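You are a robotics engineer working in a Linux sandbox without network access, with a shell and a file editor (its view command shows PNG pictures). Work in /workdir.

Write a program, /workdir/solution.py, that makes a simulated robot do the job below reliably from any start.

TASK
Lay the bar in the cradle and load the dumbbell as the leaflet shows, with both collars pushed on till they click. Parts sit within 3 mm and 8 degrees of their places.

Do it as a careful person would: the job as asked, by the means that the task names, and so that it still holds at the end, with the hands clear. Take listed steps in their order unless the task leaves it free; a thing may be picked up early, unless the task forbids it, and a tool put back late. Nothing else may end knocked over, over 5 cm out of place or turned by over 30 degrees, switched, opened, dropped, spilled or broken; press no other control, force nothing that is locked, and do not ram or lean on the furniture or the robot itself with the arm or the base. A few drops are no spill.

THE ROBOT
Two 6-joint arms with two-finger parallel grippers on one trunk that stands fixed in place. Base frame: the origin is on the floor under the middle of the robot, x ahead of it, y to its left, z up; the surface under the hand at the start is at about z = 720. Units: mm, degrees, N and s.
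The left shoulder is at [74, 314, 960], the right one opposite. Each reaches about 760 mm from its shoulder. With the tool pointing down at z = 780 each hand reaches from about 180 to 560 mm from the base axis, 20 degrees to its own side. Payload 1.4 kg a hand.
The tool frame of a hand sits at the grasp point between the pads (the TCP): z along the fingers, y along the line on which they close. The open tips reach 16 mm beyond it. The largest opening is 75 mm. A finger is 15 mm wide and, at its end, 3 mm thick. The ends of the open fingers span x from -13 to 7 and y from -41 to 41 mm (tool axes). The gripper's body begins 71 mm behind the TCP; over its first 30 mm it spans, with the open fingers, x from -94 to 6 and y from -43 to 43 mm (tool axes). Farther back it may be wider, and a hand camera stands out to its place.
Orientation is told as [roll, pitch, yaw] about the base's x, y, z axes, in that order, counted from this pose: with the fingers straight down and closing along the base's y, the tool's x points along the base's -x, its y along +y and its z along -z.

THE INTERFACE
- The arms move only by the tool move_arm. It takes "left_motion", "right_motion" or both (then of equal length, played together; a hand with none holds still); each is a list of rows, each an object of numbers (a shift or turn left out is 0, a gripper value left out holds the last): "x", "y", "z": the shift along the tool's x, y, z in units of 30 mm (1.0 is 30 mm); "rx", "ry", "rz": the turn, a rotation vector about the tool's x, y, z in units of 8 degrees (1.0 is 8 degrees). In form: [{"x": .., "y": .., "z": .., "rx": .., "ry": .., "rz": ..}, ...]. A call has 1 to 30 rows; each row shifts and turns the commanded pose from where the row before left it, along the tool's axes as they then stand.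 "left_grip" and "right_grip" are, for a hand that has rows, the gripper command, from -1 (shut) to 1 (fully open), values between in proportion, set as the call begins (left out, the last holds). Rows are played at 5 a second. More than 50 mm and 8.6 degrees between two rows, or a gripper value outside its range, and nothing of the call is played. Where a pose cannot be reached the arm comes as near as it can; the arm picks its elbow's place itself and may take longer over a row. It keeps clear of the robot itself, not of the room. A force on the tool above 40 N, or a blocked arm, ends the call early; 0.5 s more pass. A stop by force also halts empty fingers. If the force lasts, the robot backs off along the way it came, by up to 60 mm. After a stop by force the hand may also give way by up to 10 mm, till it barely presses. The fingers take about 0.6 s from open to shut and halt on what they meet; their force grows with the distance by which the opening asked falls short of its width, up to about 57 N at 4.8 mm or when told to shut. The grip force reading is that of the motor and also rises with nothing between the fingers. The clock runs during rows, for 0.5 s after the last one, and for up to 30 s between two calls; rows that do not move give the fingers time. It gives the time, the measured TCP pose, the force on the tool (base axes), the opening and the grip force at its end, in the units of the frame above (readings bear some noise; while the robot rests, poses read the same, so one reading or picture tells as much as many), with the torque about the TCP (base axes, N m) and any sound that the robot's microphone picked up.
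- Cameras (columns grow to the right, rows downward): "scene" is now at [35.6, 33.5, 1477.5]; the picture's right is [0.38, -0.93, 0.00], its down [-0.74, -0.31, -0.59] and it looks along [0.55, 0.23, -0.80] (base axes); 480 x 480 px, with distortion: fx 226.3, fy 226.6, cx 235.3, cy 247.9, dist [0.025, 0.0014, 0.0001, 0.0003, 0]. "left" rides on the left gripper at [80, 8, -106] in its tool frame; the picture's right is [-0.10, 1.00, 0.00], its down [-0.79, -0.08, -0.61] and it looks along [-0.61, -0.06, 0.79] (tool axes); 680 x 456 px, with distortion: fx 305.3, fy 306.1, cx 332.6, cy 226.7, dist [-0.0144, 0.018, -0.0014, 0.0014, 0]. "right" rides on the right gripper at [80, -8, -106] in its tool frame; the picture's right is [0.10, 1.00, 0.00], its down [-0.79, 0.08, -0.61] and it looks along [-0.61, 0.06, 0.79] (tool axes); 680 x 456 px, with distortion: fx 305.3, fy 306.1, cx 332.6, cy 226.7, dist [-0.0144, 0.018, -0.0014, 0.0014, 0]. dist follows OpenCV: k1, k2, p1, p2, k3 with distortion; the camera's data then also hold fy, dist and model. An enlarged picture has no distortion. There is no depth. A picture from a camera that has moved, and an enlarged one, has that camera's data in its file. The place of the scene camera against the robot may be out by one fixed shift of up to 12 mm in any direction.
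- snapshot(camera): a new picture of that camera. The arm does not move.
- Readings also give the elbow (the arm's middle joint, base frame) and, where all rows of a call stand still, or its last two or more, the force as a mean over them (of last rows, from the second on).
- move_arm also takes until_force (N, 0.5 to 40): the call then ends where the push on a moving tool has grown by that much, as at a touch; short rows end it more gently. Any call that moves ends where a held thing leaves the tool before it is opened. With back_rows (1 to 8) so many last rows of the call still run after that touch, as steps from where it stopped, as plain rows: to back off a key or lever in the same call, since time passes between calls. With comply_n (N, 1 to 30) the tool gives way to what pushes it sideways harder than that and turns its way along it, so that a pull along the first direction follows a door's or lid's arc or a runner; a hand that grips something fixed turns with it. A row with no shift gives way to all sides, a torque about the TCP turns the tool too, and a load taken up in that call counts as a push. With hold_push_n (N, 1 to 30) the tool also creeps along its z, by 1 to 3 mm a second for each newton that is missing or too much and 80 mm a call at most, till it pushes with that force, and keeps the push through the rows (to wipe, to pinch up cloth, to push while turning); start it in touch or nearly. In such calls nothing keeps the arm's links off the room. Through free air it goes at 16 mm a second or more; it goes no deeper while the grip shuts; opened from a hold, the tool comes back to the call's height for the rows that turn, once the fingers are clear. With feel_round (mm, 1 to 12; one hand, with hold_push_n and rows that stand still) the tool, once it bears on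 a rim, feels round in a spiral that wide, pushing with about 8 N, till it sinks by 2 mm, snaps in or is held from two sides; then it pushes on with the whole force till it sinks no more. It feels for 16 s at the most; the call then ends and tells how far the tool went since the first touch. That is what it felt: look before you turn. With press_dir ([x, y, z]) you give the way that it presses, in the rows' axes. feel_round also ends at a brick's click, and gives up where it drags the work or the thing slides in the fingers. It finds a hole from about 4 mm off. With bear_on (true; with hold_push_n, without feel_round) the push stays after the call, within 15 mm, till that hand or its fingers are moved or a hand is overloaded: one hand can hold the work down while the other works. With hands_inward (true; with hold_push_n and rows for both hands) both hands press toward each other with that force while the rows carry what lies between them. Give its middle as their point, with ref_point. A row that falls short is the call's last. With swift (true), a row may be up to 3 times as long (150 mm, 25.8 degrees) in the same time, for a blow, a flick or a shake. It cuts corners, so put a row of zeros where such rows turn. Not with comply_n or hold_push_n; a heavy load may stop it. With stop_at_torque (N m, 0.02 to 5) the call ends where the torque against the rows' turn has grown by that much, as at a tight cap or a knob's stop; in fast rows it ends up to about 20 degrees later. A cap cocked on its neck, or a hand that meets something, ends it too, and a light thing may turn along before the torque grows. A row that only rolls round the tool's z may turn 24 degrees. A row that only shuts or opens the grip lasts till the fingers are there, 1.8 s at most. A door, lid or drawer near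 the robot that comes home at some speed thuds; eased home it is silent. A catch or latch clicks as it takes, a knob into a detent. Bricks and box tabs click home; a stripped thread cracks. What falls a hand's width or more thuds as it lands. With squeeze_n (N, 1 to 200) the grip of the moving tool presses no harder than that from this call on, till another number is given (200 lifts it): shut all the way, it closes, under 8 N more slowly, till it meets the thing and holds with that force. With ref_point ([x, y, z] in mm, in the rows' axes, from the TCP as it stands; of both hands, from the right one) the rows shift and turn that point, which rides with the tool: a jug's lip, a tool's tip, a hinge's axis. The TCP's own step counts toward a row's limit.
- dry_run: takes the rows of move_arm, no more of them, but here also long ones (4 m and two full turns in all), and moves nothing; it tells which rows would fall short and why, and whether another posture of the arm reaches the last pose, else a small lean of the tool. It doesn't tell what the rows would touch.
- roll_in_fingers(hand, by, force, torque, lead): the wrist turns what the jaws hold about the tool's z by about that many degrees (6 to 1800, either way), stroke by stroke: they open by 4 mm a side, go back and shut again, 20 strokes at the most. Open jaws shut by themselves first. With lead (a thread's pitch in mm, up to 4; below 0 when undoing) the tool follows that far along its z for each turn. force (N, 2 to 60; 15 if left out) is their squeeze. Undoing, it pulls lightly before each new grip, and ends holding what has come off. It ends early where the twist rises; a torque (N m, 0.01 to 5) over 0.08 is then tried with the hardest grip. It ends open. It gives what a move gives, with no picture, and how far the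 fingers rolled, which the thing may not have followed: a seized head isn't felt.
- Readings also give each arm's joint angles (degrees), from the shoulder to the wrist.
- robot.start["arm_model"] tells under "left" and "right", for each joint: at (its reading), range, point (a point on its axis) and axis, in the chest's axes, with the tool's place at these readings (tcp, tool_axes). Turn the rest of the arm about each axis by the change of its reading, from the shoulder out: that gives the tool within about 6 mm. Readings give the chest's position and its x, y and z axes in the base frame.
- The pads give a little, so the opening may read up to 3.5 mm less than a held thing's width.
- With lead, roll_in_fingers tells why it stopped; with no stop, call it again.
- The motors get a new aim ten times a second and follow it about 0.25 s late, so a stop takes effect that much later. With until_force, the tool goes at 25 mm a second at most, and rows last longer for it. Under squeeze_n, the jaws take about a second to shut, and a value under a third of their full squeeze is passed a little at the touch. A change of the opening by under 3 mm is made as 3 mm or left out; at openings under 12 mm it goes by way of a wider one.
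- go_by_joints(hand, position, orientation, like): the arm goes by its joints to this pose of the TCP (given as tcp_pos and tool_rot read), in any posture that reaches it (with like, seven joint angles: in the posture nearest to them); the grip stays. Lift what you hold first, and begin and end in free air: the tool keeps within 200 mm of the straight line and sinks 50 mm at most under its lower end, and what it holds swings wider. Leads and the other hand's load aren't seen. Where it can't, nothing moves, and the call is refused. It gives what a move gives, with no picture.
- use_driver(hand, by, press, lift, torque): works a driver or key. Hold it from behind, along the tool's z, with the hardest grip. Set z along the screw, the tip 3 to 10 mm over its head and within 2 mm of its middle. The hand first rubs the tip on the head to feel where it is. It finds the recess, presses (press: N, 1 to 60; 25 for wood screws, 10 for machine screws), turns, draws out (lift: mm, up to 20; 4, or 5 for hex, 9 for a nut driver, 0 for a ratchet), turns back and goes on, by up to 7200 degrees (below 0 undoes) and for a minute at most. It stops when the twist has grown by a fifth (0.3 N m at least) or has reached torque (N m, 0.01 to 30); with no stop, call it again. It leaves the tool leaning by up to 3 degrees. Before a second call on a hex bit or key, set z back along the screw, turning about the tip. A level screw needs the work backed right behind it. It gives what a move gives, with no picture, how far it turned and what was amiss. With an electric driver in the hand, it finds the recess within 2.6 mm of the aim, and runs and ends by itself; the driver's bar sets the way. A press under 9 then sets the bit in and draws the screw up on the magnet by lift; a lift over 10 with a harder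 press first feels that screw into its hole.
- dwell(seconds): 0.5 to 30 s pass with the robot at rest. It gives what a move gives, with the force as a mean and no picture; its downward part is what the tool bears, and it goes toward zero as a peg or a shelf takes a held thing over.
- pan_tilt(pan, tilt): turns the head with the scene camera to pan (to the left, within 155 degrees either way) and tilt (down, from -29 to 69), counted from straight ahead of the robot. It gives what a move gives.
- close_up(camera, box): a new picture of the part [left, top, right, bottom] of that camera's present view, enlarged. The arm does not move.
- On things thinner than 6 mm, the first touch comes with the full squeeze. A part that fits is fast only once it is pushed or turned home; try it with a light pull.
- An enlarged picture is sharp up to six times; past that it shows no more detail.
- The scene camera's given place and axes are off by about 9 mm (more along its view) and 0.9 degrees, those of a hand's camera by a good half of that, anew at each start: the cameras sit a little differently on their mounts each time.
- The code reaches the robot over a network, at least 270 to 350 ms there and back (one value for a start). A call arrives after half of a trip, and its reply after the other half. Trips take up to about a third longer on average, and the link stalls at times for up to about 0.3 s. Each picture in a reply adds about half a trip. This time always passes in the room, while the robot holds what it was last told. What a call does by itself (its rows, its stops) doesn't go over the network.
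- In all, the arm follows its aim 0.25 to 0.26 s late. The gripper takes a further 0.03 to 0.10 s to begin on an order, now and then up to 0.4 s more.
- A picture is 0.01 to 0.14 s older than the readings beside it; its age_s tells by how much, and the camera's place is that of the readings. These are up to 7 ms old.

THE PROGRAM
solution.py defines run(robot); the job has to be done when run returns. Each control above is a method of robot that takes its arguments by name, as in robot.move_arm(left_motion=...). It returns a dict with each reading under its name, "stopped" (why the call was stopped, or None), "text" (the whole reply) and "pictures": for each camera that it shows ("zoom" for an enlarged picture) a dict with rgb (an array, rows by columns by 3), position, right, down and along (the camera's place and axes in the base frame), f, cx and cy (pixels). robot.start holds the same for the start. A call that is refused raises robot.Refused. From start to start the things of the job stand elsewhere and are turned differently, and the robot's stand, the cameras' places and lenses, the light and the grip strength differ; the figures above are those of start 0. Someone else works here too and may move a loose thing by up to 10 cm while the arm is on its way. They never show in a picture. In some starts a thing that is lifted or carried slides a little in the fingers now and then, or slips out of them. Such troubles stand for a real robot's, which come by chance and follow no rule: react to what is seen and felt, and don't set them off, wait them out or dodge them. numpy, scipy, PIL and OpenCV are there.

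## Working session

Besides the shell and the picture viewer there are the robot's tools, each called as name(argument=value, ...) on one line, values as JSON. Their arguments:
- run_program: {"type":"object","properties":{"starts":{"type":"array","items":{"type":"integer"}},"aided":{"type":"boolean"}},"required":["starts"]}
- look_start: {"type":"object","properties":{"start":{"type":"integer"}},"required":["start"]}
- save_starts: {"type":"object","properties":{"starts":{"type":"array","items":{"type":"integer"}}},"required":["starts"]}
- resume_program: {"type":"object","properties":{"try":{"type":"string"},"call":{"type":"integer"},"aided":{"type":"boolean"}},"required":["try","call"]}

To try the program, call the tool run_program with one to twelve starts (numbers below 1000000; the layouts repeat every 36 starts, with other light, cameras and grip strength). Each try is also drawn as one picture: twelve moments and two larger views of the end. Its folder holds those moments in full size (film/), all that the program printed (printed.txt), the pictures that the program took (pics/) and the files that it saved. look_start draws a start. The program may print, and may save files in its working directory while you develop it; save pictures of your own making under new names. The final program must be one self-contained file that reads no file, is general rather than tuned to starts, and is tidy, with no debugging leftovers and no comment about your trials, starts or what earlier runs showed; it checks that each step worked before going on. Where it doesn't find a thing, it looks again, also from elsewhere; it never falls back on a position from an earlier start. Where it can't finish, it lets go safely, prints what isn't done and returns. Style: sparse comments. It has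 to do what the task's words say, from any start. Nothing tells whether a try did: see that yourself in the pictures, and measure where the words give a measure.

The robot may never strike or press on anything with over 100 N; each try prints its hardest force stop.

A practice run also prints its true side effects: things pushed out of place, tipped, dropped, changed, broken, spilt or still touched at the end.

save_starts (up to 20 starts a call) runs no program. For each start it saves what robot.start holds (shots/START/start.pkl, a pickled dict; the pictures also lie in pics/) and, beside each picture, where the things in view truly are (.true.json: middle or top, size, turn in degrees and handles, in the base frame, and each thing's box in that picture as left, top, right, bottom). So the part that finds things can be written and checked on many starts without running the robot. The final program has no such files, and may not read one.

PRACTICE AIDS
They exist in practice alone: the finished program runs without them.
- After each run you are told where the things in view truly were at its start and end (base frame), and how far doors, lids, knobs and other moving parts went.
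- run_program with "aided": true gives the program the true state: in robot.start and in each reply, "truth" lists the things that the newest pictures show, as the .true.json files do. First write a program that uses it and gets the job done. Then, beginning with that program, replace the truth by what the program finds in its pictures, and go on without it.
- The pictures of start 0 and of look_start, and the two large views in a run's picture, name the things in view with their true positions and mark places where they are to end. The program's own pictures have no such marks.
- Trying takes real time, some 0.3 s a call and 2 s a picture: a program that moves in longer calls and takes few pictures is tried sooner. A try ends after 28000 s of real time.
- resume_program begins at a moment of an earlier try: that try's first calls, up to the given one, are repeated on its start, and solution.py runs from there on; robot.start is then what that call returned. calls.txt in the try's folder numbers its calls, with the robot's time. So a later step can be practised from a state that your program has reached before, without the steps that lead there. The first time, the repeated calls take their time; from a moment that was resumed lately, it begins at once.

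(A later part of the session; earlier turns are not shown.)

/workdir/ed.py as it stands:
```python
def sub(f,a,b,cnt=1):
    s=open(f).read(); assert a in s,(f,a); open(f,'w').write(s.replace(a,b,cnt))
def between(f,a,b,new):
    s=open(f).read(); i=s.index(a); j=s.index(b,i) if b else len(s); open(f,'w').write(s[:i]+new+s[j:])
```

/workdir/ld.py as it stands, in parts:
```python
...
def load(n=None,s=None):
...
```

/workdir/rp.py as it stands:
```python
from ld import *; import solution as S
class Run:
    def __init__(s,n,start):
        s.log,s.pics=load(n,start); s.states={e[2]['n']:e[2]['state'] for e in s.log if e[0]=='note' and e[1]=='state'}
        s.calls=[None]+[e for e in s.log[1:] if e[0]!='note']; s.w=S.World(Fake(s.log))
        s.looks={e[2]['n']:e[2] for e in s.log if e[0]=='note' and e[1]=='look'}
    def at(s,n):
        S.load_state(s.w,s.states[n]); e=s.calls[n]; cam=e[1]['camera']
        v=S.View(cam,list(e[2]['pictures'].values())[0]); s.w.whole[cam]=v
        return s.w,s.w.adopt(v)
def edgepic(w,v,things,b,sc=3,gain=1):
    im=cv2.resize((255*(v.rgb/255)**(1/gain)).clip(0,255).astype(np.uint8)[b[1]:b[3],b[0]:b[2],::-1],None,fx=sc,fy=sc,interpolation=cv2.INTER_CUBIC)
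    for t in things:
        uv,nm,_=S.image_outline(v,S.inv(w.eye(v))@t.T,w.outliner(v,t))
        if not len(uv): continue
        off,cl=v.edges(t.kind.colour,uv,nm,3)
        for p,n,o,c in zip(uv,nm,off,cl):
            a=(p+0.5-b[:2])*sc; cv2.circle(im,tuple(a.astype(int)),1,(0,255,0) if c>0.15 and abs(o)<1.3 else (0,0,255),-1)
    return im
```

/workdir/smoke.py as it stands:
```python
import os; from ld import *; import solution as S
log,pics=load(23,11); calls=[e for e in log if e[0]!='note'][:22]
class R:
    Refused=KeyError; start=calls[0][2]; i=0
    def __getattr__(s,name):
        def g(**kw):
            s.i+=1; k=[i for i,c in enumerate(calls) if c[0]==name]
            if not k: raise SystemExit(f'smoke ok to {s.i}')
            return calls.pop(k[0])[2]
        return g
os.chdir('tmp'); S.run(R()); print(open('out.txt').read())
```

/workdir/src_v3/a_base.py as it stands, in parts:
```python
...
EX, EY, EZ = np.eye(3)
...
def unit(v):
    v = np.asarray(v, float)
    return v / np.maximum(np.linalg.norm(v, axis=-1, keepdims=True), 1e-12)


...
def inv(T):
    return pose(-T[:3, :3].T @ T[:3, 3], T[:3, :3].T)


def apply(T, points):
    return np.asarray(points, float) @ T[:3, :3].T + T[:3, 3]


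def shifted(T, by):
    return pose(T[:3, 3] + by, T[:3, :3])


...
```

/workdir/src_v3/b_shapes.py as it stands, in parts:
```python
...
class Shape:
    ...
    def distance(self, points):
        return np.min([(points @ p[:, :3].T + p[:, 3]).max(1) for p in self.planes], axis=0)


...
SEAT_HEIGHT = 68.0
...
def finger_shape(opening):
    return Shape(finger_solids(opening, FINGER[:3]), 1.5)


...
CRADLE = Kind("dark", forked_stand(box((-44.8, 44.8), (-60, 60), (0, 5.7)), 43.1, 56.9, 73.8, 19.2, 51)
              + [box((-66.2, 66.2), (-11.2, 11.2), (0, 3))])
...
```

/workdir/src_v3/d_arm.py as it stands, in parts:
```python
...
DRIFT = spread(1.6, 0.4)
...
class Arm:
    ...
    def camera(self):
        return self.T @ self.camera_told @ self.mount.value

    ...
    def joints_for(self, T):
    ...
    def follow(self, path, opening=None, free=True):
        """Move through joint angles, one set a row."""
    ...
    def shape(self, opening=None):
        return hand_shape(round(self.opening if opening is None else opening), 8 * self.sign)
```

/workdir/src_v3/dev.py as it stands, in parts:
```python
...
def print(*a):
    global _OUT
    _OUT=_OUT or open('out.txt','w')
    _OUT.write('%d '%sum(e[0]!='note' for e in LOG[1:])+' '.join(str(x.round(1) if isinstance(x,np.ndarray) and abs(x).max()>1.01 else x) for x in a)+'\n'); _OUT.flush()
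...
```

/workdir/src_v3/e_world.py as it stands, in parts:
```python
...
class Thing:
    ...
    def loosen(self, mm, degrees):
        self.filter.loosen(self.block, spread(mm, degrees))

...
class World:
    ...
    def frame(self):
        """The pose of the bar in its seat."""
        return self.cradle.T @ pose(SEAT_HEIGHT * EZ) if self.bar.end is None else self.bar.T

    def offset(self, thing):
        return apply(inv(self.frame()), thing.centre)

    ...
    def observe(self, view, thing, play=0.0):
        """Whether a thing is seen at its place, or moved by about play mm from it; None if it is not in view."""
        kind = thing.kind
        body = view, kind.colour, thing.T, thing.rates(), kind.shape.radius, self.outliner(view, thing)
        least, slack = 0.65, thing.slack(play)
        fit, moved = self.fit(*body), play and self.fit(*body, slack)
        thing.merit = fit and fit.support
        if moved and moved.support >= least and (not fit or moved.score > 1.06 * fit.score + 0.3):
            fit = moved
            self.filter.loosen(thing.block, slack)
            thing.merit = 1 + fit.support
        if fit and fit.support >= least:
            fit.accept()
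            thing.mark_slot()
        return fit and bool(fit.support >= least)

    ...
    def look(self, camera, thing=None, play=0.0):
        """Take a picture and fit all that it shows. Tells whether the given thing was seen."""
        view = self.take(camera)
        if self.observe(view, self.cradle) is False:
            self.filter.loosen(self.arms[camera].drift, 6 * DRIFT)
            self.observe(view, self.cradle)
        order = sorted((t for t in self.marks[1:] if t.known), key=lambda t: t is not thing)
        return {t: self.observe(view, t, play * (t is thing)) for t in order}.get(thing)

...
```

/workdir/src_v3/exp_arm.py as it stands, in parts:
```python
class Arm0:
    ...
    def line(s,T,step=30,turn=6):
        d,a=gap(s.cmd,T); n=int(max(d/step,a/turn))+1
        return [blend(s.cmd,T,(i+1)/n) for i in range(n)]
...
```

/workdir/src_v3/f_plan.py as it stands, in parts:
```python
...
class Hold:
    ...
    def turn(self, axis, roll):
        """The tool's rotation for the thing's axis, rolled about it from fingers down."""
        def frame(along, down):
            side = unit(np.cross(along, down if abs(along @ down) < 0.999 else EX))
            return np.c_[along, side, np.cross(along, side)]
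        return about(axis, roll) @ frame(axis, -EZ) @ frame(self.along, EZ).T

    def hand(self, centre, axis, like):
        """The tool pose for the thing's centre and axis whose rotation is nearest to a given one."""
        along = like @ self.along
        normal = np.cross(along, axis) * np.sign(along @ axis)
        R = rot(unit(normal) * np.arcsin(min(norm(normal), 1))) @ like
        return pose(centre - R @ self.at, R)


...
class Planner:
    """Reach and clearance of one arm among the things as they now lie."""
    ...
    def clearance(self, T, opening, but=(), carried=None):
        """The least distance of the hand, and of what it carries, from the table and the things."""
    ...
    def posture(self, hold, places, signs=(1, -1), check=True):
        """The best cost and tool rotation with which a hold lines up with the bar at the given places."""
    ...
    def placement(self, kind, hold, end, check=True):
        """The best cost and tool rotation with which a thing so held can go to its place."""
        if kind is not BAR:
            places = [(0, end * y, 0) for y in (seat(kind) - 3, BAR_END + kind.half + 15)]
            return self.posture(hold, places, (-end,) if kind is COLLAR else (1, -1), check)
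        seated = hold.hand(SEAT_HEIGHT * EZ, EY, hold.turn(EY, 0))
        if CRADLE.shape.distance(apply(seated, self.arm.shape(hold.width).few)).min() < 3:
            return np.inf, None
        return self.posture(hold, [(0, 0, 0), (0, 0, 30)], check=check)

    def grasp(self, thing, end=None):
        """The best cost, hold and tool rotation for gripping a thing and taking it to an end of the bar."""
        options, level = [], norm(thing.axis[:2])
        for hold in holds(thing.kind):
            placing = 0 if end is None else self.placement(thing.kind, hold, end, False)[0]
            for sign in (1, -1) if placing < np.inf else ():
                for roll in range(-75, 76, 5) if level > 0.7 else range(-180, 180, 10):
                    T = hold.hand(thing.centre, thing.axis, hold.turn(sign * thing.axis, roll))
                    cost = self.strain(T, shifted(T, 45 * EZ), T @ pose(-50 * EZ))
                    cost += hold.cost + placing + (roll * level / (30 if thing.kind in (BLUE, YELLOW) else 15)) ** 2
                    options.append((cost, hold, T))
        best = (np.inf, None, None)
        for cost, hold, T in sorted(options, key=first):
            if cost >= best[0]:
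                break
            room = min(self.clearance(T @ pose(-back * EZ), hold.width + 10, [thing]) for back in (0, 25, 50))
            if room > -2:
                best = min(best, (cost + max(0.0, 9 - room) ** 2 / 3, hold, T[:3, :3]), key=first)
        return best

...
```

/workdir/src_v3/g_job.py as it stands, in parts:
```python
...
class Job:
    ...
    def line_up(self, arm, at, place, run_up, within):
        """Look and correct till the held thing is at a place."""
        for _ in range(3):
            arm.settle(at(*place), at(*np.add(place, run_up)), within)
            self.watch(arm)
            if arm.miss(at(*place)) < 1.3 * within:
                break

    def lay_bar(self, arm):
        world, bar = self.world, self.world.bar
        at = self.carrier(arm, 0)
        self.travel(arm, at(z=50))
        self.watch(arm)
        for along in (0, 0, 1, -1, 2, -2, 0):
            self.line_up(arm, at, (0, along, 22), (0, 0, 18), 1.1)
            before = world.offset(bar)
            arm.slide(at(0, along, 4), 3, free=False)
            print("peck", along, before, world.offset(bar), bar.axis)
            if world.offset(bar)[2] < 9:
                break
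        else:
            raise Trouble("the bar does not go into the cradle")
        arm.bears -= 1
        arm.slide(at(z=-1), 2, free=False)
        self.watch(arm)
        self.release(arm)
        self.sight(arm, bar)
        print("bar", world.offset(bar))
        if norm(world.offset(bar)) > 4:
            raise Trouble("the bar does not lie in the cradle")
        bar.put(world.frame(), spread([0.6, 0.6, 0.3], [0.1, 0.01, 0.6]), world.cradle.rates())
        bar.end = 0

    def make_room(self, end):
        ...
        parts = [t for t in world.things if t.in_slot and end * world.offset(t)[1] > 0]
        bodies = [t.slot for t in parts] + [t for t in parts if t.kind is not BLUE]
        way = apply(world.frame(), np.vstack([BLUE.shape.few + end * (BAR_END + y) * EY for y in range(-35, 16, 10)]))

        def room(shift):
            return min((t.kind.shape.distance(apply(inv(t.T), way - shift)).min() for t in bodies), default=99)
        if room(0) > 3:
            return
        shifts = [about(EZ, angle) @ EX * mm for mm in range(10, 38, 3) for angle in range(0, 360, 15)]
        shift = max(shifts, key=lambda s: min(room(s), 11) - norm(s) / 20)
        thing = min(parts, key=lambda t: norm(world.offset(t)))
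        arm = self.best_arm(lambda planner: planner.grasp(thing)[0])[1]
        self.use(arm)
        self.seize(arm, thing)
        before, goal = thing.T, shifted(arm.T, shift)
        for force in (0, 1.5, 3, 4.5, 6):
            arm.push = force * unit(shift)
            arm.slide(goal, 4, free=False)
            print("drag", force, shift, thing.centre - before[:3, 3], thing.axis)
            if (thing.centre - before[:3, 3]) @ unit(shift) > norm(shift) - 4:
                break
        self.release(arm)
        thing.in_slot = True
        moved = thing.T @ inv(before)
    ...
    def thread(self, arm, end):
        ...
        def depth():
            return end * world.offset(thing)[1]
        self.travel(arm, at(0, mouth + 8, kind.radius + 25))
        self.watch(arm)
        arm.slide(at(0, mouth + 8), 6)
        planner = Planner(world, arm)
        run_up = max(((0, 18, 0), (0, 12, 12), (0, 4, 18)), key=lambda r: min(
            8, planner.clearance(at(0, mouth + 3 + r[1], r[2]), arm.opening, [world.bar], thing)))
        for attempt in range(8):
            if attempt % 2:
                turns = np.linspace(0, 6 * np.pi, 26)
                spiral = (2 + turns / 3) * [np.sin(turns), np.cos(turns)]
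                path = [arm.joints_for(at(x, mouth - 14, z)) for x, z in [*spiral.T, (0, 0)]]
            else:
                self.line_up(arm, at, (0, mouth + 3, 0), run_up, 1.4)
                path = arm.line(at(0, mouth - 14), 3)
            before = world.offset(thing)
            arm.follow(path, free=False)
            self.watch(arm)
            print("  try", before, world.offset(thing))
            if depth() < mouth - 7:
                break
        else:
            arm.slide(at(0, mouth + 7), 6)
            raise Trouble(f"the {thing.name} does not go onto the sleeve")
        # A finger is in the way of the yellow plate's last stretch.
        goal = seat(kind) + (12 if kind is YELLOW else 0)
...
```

View /workdir/tmp/m.png

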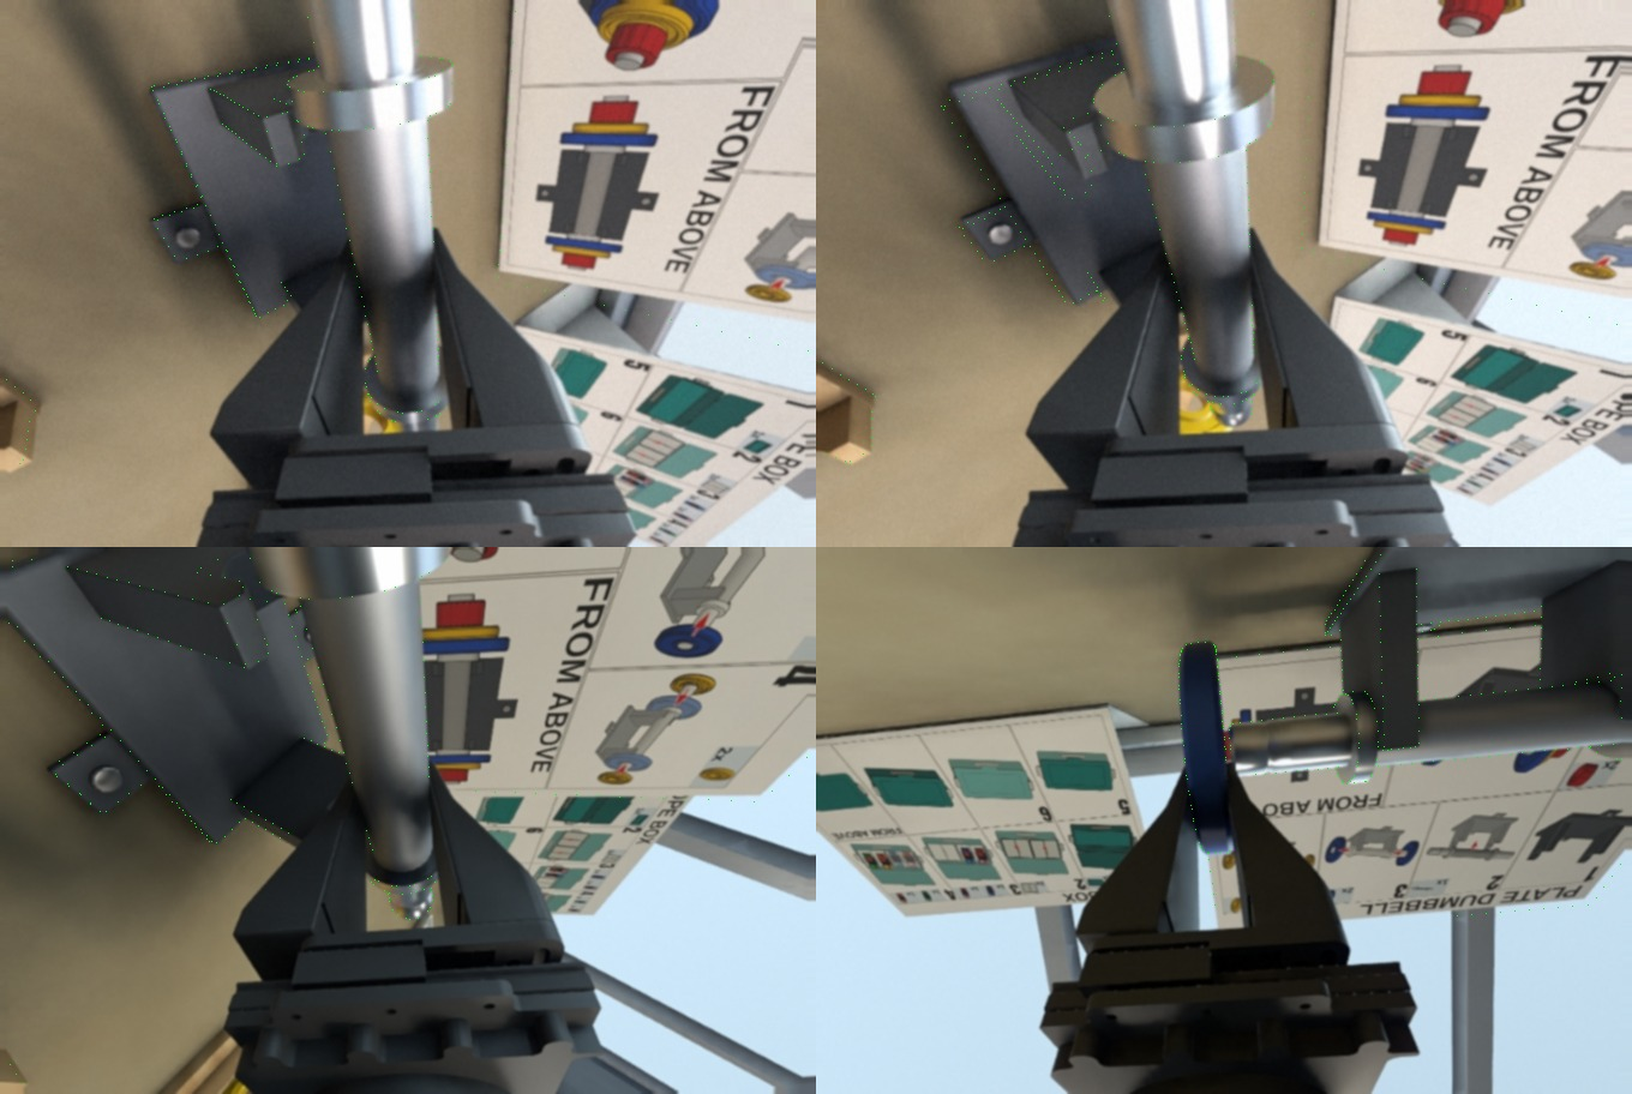

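```bash
cd /workdir && python3 show.py 027 29 173 262 l | sed -e 's/  */ /g; s/\[ /[/g; s/LOOK//' | head -24; python3 - <<'E'
from rp import *
r=Run(27,29); w,v=r.at(106); a=w.arms['left']; print(w.bar.hold.at,w.bar.hold.along,w.bar.block.value[:3,3],w.bar.block.value[:3,1], w.offset(w.bar))
for z in (22,16,11,6,0):
    T=S.shifted(a.T,-w.offset(w.bar)+[0,0,z]); P=S.apply(S.inv(w.cradle.T)@T,a.shape().points); d=S.CRADLE.shape.distance(P)
    print(z,S.Planner(w,a).clearance(T,36),d.min(),a.shape().points[d.argmin()],P[d.argmin()], a.shape().distance(S.apply(S.inv(T)@w.cradle.T,S.CRADLE.shape.points)).min())
E
```

```text
174  cra83 blu93 blu83 yel92 yel91 col93 bar87 | 
176  cra80 blu89 blu83 yel84 col97 bar84 | 
179  cra95 blu91 blu84 yel100 col97 bar91 | blu[-112. 171. -10.] e[-1.4 1.2 0.6]
182  cra79 blu95 blu84 yel100 col97 bar89 | blu[-115. 172. 32.] e[-0.5 0.5 1.5]
184  blu87 | blu[3. -137. 113.] e[-0.4 -1.8 -2.2]
189  cra67 blu193 bar89 | bar[0. 1. 0.] e[-0.8 -0.8 -0.8] blu[-2. -127. -2.] e[2. 0.3 -0.8]
191  cra66 blu88 bar88 | blu[-5. -129. 0.] e[1.8 -0.6 -1.4]
193  cra68 blu91 bar86 | bar[-1. 1. 0.] e[-0. -0.8 -1. ] blu[-8. -126. 1.] e[1. -0.3 -1.1]
195  cra66 blu91 bar87 | bar[0. 1. 0.] e[-0.8 -0.8 -1. ] blu[-11. -126. 2.] e[0.2 -0.1 -1.2]
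197  cra69 blu192 bar84 | bar[0. 1. 0.] e[-1.2 -1.1 -1.1] blu[-2. -127. -1.] e[1.1 0. -1.6]
199  cra68 blu89 bar84 | blu[-4. -128. 0.] e[1.2 -0.9 -0.8]
201  cra66 blu93 bar88 | bar[0. 1. 0.] e[-0.9 -0.8 -1.1] blu[-7. -126. 2.] e[1.5 -0. -1.2]
203  cra68 blu91 bar87 | bar[-1. 1. 0.] e[0.1 -0.8 -1.1] blu[-5. -125. 2.] e[0.7 -1. -1.3]
207  cra69 blu86 bar82 | bar[0. 1. 0.] e[-1.1 -0.9 -1.1] blu[-5. -127. -1.] e[1.1 -0.7 -1. ]
209  cra68 blu89 bar87 | bar[-1. 1. 0.] e[0. -0.7 -1.1] blu[-9. -126. 1.] e[1.5 -0.3 -1.6]
211  cra66 blu87 bar87 | bar[-1. 1. 0.] e[0.1 -0.8 -1.2] blu[-5. -125. 2.] e[0.8 -0.7 -1.4]
213  cra69 blu94 bar87 | bar[-1. 1. 0.] e[-0.4 -1.1 -1.2] blu[-4. -126. -1.] e[1.1 -0.7 -1.2]
216  cra69 blu89 bar89 | blu[-5. -129. 0.] e[1.1 -0.2 -1.3]
218  cra74 blu92 bar86 | bar[-1. 1. 0.] e[-0.2 -0.8 -1.2] blu[-10. -126. 1.] e[1.2 -0.1 -0.6]
220  cra68 blu92 bar88 | bar[0. 1. 0.] e[-0.9 -0.8 -1.2] blu[-13. -126. 2.] e[0.5 -0. -1.6]
225  blu85 bar96 | blu[-2. -128. 76.] e[0.7 -0.9 -1.5]
229  cra69 blu90 bar86 | blu[-5. -131. 1.] e[1. -0.6 -1.4]
231  cra68 blu88 bar85 | blu[-4. -129. -1.] e[0.4 0.1 -1. ]
233  cra66 blu90 bar90 | bar[0. 1. 0.] e[-1. -0.8 -1.2] blu[-8. -126. 1.] e[0.5 -0.1 -0.9]
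[20.18  0.   -2.21] [ 0.97  0.   -0.26] [21.08 -0.01 -3.14] [ 0.96 -0.   -0.28] [ 0.06  0.01 21.44]
22 2.8586861921099267 5.711012099390878 [-17.35 -18.65   2.35] [-15.34 -38.42  78.06] 5.792093784060679
16 0.6425083674048526 1.7290255816561242 [-22.05 -19.59  -3.11] [-21.26 -41.37  75.06] 1.761202912876577
11 -0.5255005173069378 1.3783553803682267 [-26.75 -20.53  -8.57] [-27.18 -44.32  73.07] -0.4495347334999966
6 0.06650003287100326 -0.6345078999038662 [-26.75 -14.31  -8.57] [-23.61 -44.31  73.17] -1.1068395903888568
0 1.5075929279116416 -1.2073545051987793 [-26.75 -14.31  -8.57] [-23.61 -44.31  67.17] -1.335110628783152
```

```bash
cd /workdir && python3 - <<'E'
from ed import *
f='src/e_world.py'
sub(f,"least, slack = 0.65,","least, slack = 0.5 if kind is CRADLE else 0.65,")
sub(f,'''            self.filter.loosen(self.arms[camera].drift, 6 * DRIFT)
            self.observe(view, self.cradle)
''','''            self.filter.loosen(self.arms[camera].drift, 6 * DRIFT)
            if not self.observe(view, self.cradle):
                self.filter.loosen(self.arms[camera].drift, -6 * DRIFT)
''')
f='src/f_plan.py'
between(f,"        seated = hold.hand(","    def grasp(",'''        fingers = finger_shape(hold.width).points
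        for roll in (0, 25, 50):
            seated = hold.hand(SEAT_HEIGHT * EZ, EY, hold.turn(EY, roll))
            if CRADLE.shape.distance(apply(seated, fingers)).min() < 3:
                return np.inf, None
        return self.posture(hold, [(0, 0, 0), (0, 0, 12), (0, 0, 30)], check=check)

''')
f='src/g_job.py'
between(f,"        for along in (0, 0, 1","            print(\"peck\"",'''        for attempt in range(8):
            along = (0, 0, 1, -1)[attempt // 2]
            if attempt % 2:
                turns = np.linspace(0, 4 * np.pi, 24)
                path = [arm.joints_for(at(0, y, 4)) for y in (2 + turns / 3) * np.sin(turns)]
            else:
                self.line_up(arm, at, (0, along, 22), (0, 0, 18), 1.1)
                path = arm.line(at(0, along, 4), 3)
            before = world.offset(bar)
            arm.follow(path, free=False)
''')
between(f,"        for attempt in range(8):\n            if attempt % 2:\n                turns = np.linspace(0, 6","            before = world.offset(thing)",'''        # The camera judges distance worst, so later tries aim nearer and farther.
        sight = unit(apply(inv(world.frame()), arm.camera[:3, 3])[::2])
        for attempt in range(8):
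            x, z = aim = (0, -2, 2, -3.5)[attempt // 2] * sight
            if attempt % 2:
                turns = np.linspace(0, 6 * np.pi, 26)
                spiral = (2 + turns / 3) * [np.sin(turns), np.cos(turns)]
                middle = aim - 0.7 * (world.offset(thing)[::2] - aim)
                path = [arm.joints_for(at(x, mouth - 14, z)) for x, z in [*(middle + spiral.T), aim]]
            else:
                self.line_up(arm, at, (x, mouth + 3, z), run_up, 1.4)
                path = arm.line(at(x, mouth - 14, z), 3)
''')
sub(f,"for force in (0, 1.5, 3, 4.5, 6):","for force in np.arange(0, 7, 0.6):")
sub(f,"range(10, 38, 3)","range(10, 32, 3)")
E
./build.sh && python3 smoke.py && OMP_NUM_THREADS=1 python3 t21.py | cut -c1-45 | paste - - -
```

```text
smoke ok to 22
```

```bash
cd /workdir && OMP_NUM_THREADS=1 python3 t21.py | cut -d' ' -f1,2 | paste -sd' '
```

```text
0 ba0l0/0 1 ba0l2/0 2 ba0l5/0 3 ba0l4/0 4 ba0l1/0 5 ba0l3/0 6 ba0l2/0 7 ba0l6/0 8 ba0l11/0 9 ba0l1/0 10 ba0l0/0 11 ba0l0/0 12 ba0l0/0 13 ba0l0/0 14 ba0l0/0 15 ba0l1/0 16 ba0l0/0 17 ba0l27/0 18 ba0l4/0 19 ba0l11/0 20 ba0l8/0 21 ba0l3/0 22 ba0l3/0 23 ba0l17/0 24 ba0l23/1 25 ba0l0/0 26 ba0l0/0 27 ba0l0/0 28 ba0l1/0 29 ba0l22/2 30 ba0l0/0 31 ba0l10/0 32 ba0l0/0 33 ba0l0/0 34 ba0l2/0 35 ba0l37/1
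```

run_program(starts=[11,35,3,0,24,8,14,23], aided=true)

```text
start 11: the program ran to its end; ended at 558 s after 225 calls; force stops 0; side effects: none; picture: runs/028_start11/film.png
truly, at the start (base frame, mm): dumbbell bar middle [373.0, 143.0, 741.0], turned -85.0 degrees; blue weight plate middle [437.0, 362.0, 778.0], turned -6.0 degrees; yellow weight plate middle [299.0, -49.0, 767.0], turned 177.0 degrees; blue weight plate middle [430.0, 303.0, 778.0], turned -6.0 degrees; yellow weight plate middle [296.0, -109.0, 767.0], turned 177.0 degrees; red collar middle [445.0, 422.0, 752.0], turned -6.0 degrees; red collar middle [287.0, -169.0, 752.0], turned -3.0 degrees; plate rest middle [293.0, -109.0, 732.0], turned -93.0 degrees; plate rest middle [441.0, 362.0, 735.0], turned -96.0 degrees; orange wound rope middle [401.0, -350.0, 736.0], turned -92.0 degrees; bar rest middle [300.0, 90.0, 737.0], turned -90.0 degrees; white rope tray middle [324.0, -495.0, 745.0], turned -90.0 degrees
truly, at the end (base frame, mm): dumbbell bar middle [469.0, 90.0, 788.0], turned -90.0 degrees; blue weight plate middle [469.0, 163.0, 787.0], turned 0.0 degrees; yellow weight plate middle [469.0, 176.0, 787.0], turned 0.0 degrees; blue weight plate middle [469.0, 17.0, 787.0], turned 0.0 degrees; yellow weight plate middle [469.0, 5.0, 787.0], turned 0.0 degrees; red collar middle [469.0, 193.0, 788.0], turned 0.0 degrees; red collar middle [470.0, -13.0, 788.0], turned 0.0 degrees; white rope tray middle [324.0, -495.0, 745.0], turned -90.0 degrees; blue wound rope middle [285.0, -706.0, 736.0], turned -2.0 degrees; orange wound rope middle [401.0, -350.0, 736.0], turned -92.0 degrees; plate rest middle [441.0, 362.0, 735.0], turned -96.0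 degrees

start 35: the program ran to its end; ended at 636 s after 242 calls; force stops 0; side effects: none; picture: runs/028_start35/film.png
truly, at the start (base frame, mm): dumbbell bar middle [486.0, 64.0, 741.0], turned -61.0 degrees; blue weight plate middle [542.0, 352.0, 778.0], turned -1.0 degrees; yellow weight plate middle [507.0, -137.0, 767.0], turned 170.0 degrees; blue weight plate middle [541.0, 292.0, 778.0], turned -1.0 degrees; yellow weight plate middle [496.0, -196.0, 767.0], turned 170.0 degrees; red collar middle [545.0, 412.0, 752.0], turned -1.0 degrees; red collar middle [480.0, -254.0, 752.0], turned -10.0 degrees; plate rest middle [493.0, -195.0, 732.0], turned -100.0 degrees; plate rest middle [546.0, 352.0, 735.0], turned -91.0 degrees; orange wound rope middle [551.0, -350.0, 736.0], turned -92.0 degrees; bar rest middle [471.0, 3.0, 737.0], turned -65.0 degrees; white rope tray middle [474.0, -495.0, 745.0], turned -90.0 degrees
truly, at the end (base frame, mm): dumbbell bar middle [619.0, 91.0, 788.0], turned -90.0 degrees; blue weight plate middle [619.0, 164.0, 787.0], turned 0.0 degrees; yellow weight plate middle [619.0, 176.0, 787.0], turned -180.0 degrees; blue weight plate middle [620.0, 18.0, 787.0], turned 0.0 degrees; yellow weight plate middle [619.0, 5.0, 787.0], turned 0.0 degrees; red collar middle [619.0, 194.0, 788.0], turned 0.0 degrees; red collar middle [620.0, -12.0, 788.0], turned 0.0 degrees; blue wound rope middle [435.0, -706.0, 736.0], turned -2.0 degrees; white rope tray middle [474.0, -495.0, 745.0], turned -90.0 degrees

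start 3: the program ran to its end; ended at 675 s after 256 calls; force stops 0; side effects: none; picture: runs/028_start3/film.png
truly, at the start (base frame, mm): dumbbell bar middle [543.0, 5.0, 741.0], turned 173.0 degrees; blue weight plate middle [466.0, 318.0, 778.0], turned 16.0 degrees; yellow weight plate middle [472.0, -97.0, 767.0], turned -154.0 degrees; blue weight plate middle [482.0, 260.0, 778.0], turned 16.0 degrees; yellow weight plate middle [499.0, -151.0, 767.0], turned -154.0 degrees; red collar middle [452.0, 376.0, 752.0], turned 16.0 degrees; red collar middle [520.0, -207.0, 752.0], turned 26.0 degrees; plate rest middle [470.0, 319.0, 735.0], turned -74.0 degrees; white rope tray middle [424.0, -445.0, 745.0], turned -90.0 degrees; blue wound rope middle [385.0, -656.0, 736.0], turned -2.0 degrees; bar rest middle [400.0, 140.0, 737.0], turned -90.0 degrees; orange wound rope middle [501.0, -300.0, 736.0], turned -92.0 degrees
truly, at the end (base frame, mm): dumbbell bar middle [569.0, 140.0, 788.0], turned 90.0 degrees; blue weight plate middle [569.0, 213.0, 787.0], turned 0.0 degrees; yellow weight plate middle [569.0, 226.0, 787.0], turned -180.0 degrees; blue weight plate middle [569.0, 67.0, 787.0], turned 0.0 degrees; yellow weight plate middle [569.0, 55.0, 787.0], turned 0.0 degrees; red collar middle [569.0, 243.0, 788.0], turned 0.0 degrees; red collar middle [569.0, 38.0, 788.0], turned 0.0 degrees; blue wound rope middle [385.0, -656.0, 736.0], turned -2.0 degrees; white rope tray middle [424.0, -445.0, 745.0], turned -90.0 degrees; green wound rope middle [382.0, -847.0, 736.0], turned 177.0 degrees

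start 0: the program ran to its end; ended at 503 s after 206 calls; force stops 0; side effects: none; picture: runs/028_start0/film.png
truly, at the start (base frame, mm): dumbbell bar middle [466.0, 374.0, 741.0], turned 173.0 degrees; blue weight plate middle [402.0, 522.0, 778.0], turned -4.0 degrees; yellow weight plate middle [471.0, 27.0, 767.0], turned 170.0 degrees; blue weight plate middle [398.0, 463.0, 778.0], turned -4.0 degrees; yellow weight plate middle [460.0, -32.0, 767.0], turned 170.0 degrees; red collar middle [408.0, 582.0, 752.0], turned -4.0 degrees; red collar middle [444.0, -90.0, 752.0], turned -10.0 degrees; white rope tray middle [374.0, -345.0, 745.0], turned -90.0 degrees; blue wound rope middle [335.0, -556.0, 736.0], turned -2.0 degrees; plate rest middle [406.0, 522.0, 735.0], turned -94.0 degrees; orange wound rope middle [451.0, -200.0, 736.0], turned -92.0 degrees; white rope tray middle [570.0, -345.0, 745.0], turned -90.0 degrees; green wound rope middle [332.0, -747.0, 736.0], turned 177.0 degrees; bar rest middle [350.0, 240.0, 737.0], turned -90.0 degrees
truly, at the end (base frame, mm): dumbbell bar middle [519.0, 239.0, 788.0], turned 90.0 degrees; blue weight plate middle [519.0, 312.0, 787.0], turned 0.0 degrees; yellow weight plate middle [519.0, 325.0, 787.0], turned 0.0 degrees; blue weight plate middle [519.0, 166.0, 787.0], turned 0.0 degrees; yellow weight plate middle [519.0, 154.0, 787.0], turned -180.0 degrees; red collar middle [519.0, 342.0, 788.0], turned 0.0 degrees; red collar middle [519.0, 136.0, 788.0], turned 0.0 degrees; blue wound rope middle [335.0, -556.0, 736.0], turned -2.0 degrees; plate rest middle [406.0, 522.0, 735.0], turned -94.0 degrees; green wound rope middle [332.0, -747.0, 736.0], turned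 177.0 degrees; white rope tray middle [374.0, -345.0, 745.0], turned -90.0 degrees; bar rest middle [350.0, 240.0, 737.0], turned -90.0 degrees

start 24: the program ran to its end; ended at 623 s after 249 calls; force stops 0; side effects: none; picture: runs/028_start24/film.png
truly, at the start (base frame, mm): dumbbell bar middle [480.0, 191.0, 745.0], turned -168.0 degrees; blue weight plate middle [528.0, 402.0, 778.0], turned -12.0 degrees; yellow weight plate middle [490.0, -44.0, 767.0], turned 169.0 degrees; blue weight plate middle [516.0, 344.0, 778.0], turned -12.0 degrees; yellow weight plate middle [478.0, -103.0, 767.0], turned 169.0 degrees; red collar middle [542.0, 461.0, 752.0], turned -12.0 degrees; red collar middle [461.0, -161.0, 752.0], turned -11.0 degrees; plate rest middle [475.0, -102.0, 732.0], turned -101.0 degrees; plate rest middle [533.0, 402.0, 735.0], turned -102.0 degrees; orange wound rope middle [551.0, -300.0, 736.0], turned -92.0 degrees; bar rest middle [437.0, 182.0, 737.0], turned -114.0 degrees
truly, at the end (base frame, mm): dumbbell bar middle [619.0, 141.0, 788.0], turned 90.0 degrees; blue weight plate middle [619.0, 214.0, 787.0], turned 0.0 degrees; yellow weight plate middle [619.0, 226.0, 787.0], turned 180.0 degrees; blue weight plate middle [619.0, 67.0, 787.0], turned 0.0 degrees; yellow weight plate middle [619.0, 55.0, 787.0], turned -1.0 degrees; red collar middle [619.0, 243.0, 788.0], turned 0.0 degrees; red collar middle [619.0, 38.0, 788.0], turned 0.0 degrees; blue wound rope middle [435.0, -656.0, 736.0], turned -2.0 degrees; white rope tray middle [474.0, -445.0, 745.0], turned -90.0 degrees

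start 8: the program ran to its end; ended at 765 s after 287 calls; force stops 0; side effects: none; picture: runs/028_start8/film.png
truly, at the start (base frame, mm): dumbbell bar middle [459.0, 294.0, 741.0], turned 45.0 degrees; blue weight plate middle [462.0, 513.0, 778.0], turned -17.0 degrees; yellow weight plate middle [417.0, 92.0, 767.0], turned -152.0 degrees; blue weight plate middle [445.0, 456.0, 778.0], turned -17.0 degrees; yellow weight plate middle [446.0, 39.0, 767.0], turned -152.0 degrees; red collar middle [481.0, 570.0, 752.0], turned -17.0 degrees; red collar middle [469.0, -16.0, 752.0], turned 28.0 degrees; bar rest middle [349.0, 240.0, 737.0], turned -90.0 degrees; white rope tray middle [375.0, -345.0, 745.0], turned -90.0 degrees; blue wound rope middle [335.0, -556.0, 736.0], turned -2.0 degrees; orange wound rope middle [452.0, -200.0, 736.0], turned -92.0 degrees; plate rest middle [443.0, 37.0, 732.0], turned -62.0 degrees; white rope tray middle [570.0, -345.0, 745.0], turned -90.0 degrees; plate rest middle [466.0, 512.0, 735.0], turned -107.0 degrees; green wound rope middle [333.0, -747.0, 736.0], turned 177.0 degrees
truly, at the end (base frame, mm): dumbbell bar middle [519.0, 240.0, 788.0], turned -90.0 degrees; blue weight plate middle [520.0, 313.0, 787.0], turned 0.0 degrees; yellow weight plate middle [520.0, 325.0, 787.0], turned 0.0 degrees; blue weight plate middle [519.0, 167.0, 787.0], turned 0.0 degrees; yellow weight plate middle [519.0, 154.0, 787.0], turned 0.0 degrees; red collar middle [520.0, 342.0, 788.0], turned 0.0 degrees; red collar middle [519.0, 137.0, 788.0], turned 0.0 degrees; blue wound rope middle [335.0, -556.0, 736.0], turned -2.0 degrees; green wound rope middle [333.0, -747.0, 736.0], turned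 177.0 degrees; white rope tray middle [375.0, -345.0, 745.0], turned -90.0 degrees; plate rest middle [466.0, 512.0, 735.0], turned -107.0 degrees; bar rest middle [349.0, 240.0, 737.0], turned -90.0 degrees

start 14: the program ran to its end; ended at 640 s after 253 calls; force stops 0; side effects: none; picture: runs/028_start14/film.png
truly, at the start (base frame, mm): dumbbell bar middle [382.0, 12.0, 741.0], turned 71.0 degrees; blue weight plate middle [409.0, 227.0, 778.0], turned 16.0 degrees; yellow weight plate middle [412.0, -154.0, 767.0], turned 177.0 degrees; blue weight plate middle [425.0, 169.0, 778.0], turned 16.0 degrees; yellow weight plate middle [409.0, -214.0, 767.0], turned 177.0 degrees; red collar middle [394.0, 285.0, 752.0], turned 16.0 degrees; red collar middle [401.0, -274.0, 752.0], turned -3.0 degrees; bar rest middle [300.0, 40.0, 737.0], turned -90.0 degrees; plate rest middle [406.0, -214.0, 732.0], turned -93.0 degrees; orange wound rope middle [401.0, -400.0, 736.0], turned -92.0 degrees; plate rest middle [413.0, 228.0, 735.0], turned -74.0 degrees; white rope tray middle [324.0, -545.0, 745.0], turned -90.0 degrees
truly, at the end (base frame, mm): dumbbell bar middle [469.0, 41.0, 788.0], turned 90.0 degrees; blue weight plate middle [469.0, 114.0, 787.0], turned 0.0 degrees; yellow weight plate middle [469.0, 126.0, 787.0], turned -180.0 degrees; blue weight plate middle [469.0, -32.0, 787.0], turned 0.0 degrees; yellow weight plate middle [470.0, -45.0, 787.0], turned 0.0 degrees; red collar middle [469.0, 144.0, 788.0], turned 0.0 degrees; red collar middle [470.0, -62.0, 788.0], turned 0.0 degrees; white rope tray middle [324.0, -545.0, 745.0], turned -90.0 degrees; blue wound rope middle [285.0, -756.0, 736.0],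 turned -2.0 degrees; orange wound rope middle [401.0, -400.0, 736.0], turned -92.0 degrees; white rope tray middle [520.0, -545.0, 745.0], turned -90.0 degrees

start 23: the program ran to its end; ended at 646 s after 243 calls; force stops 0; side effects: none; picture: runs/028_start23/film.png
truly, at the start (base frame, mm): dumbbell bar middle [365.0, 126.0, 745.0], turned 37.0 degrees; blue weight plate middle [491.0, 339.0, 778.0], turned -36.0 degrees; yellow weight plate middle [485.0, -134.0, 767.0], turned -173.0 degrees; blue weight plate middle [456.0, 291.0, 778.0], turned -36.0 degrees; yellow weight plate middle [492.0, -194.0, 767.0], turned -173.0 degrees; red collar middle [528.0, 387.0, 752.0], turned -36.0 degrees; red collar middle [494.0, -254.0, 752.0], turned 7.0 degrees; orange wound rope middle [451.0, -350.0, 736.0], turned -92.0 degrees; plate rest middle [489.0, -194.0, 732.0], turned -83.0 degrees; plate rest middle [494.0, 337.0, 735.0], turned -126.0 degrees; white rope tray middle [374.0, -495.0, 745.0], turned -90.0 degrees; bar rest middle [338.0, 107.0, 737.0], turned -86.0 degrees; white rope tray middle [570.0, -495.0, 745.0], turned -90.0 degrees
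truly, at the end (base frame, mm): dumbbell bar middle [519.0, 90.0, 788.0], turned -90.0 degrees; blue weight plate middle [519.0, 163.0, 787.0], turned 0.0 degrees; yellow weight plate middle [519.0, 176.0, 787.0], turned -180.0 degrees; blue weight plate middle [520.0, 17.0, 787.0], turned 0.0 degrees; yellow weight plate middle [520.0, 4.0, 787.0], turned 0.0 degrees; red collar middle [519.0, 193.0, 788.0], turned 0.0 degrees; red collar middle [520.0, -13.0, 788.0], turned 0.0 degrees; white rope tray middle [374.0, -495.0, 745.0], turned -90.0 degrees; blue wound rope middle [335.0, -706.0, 736.0], turned -2.0 degrees; orange wound rope middle [451.0, -350.0, 736.0], turned -92.0 degrees
```

```bash
cd /workdir && cat > s.py <<'E'
import sys,glob,re,pickle
for d in sorted(glob.glob(f'/workdir/runs/{sys.argv[1]}_start*')):
    out=[]
    for l in open(d+'/out.txt'):
        w=l.split()
        if len(w)<2: continue
        if 'opening' in l: out.append(' '+w[1][:2])
        elif w[1] in('peck','try'): out.append('.')
        elif w[1]=='push': out.append('>')
        elif w[1]=='drag': out.append('d')
        elif w[1]=='press': out.append('P'+'!'*('snap' in l))
        elif 'lean' in l: out.append(w[1][0].upper()+w[3])
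        elif w[1] in('bar','blue','yellow','collar'): pass
        else: out.append(' <'+re.sub(r'\s+',' ',l.strip())[:110]+'> ')
    log=[e for e in pickle.load(open(d+'/log.pkl','rb')) if e[0]!='note']
    print(d.split('_')[-1],''.join(out),[(n,e[2]['heard']) for n,e in enumerate(log) if e[2].get('heard') not in(None,'snap')])
E
python3 s.py 028
```

```text
start0  <13 found bar [-54.7 134.3 -47.9] [-0.99 0.12 -0.01]>  baL25. blL25.> blL25.> yeL25.>P yeL25.>P coL25.>P! coL25.>P! <206 DONE>  []
start11  baL25. blL35.> blL25.> yeL25.>P yeL35.>P coR24..>P! <194 found collar [-26.4 330.4 -34.8] [0.07 1. 0.01]>  coL26.>P! <225 DONE>  []
start14  baL25. bldddddddd <58 room 15.410560531672921>  blL40..> blL25.> yeL25.>P yeR25.>P coL25.>P! coR25.>P! <253 DONE>  []
start23  <13 TROUBLE the bar is not where it was>  baL30. blL40.> blL25.> yeL25.>P yeR35.>P coL26..>P! coR25.>P! <243 DONE>  []
start24  baL35. blL50.> blL35.> ye <99 TROUBLE the left arm stopped in row 8 (left hand): the held thing left the tool; the commanded pose is now >  yeL40.>P yeL55.>P coR40..>P! <214 found collar [-77.7 321.8 -34.9] [0.22 0.98 0.01]>  coL30.>>P! <249 DONE>  []
start3  baL25. blL40..> blL25.> yeL30..>P yeR50..>P coL25.>>>P! coR30.>P! <256 DONE>  []
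start35  baL35. blL50..> blL35.> yeL40.>P yeR55..>P coL30.>P! coR40..>P! <242 DONE>  []
start8  baL25...... <53 TROUBLE the bar is not seen in the hand> L25.... <72 TROUBLE the bar is not seen in the hand> L25... blL25.> blL25.> yeL25.>P yeL25.>P coR40..>P! <255 found collar [-37.1 330.2 -34.9] [0.28 0.96 0. ]>  coL25.>P! <287 DONE>  []
```

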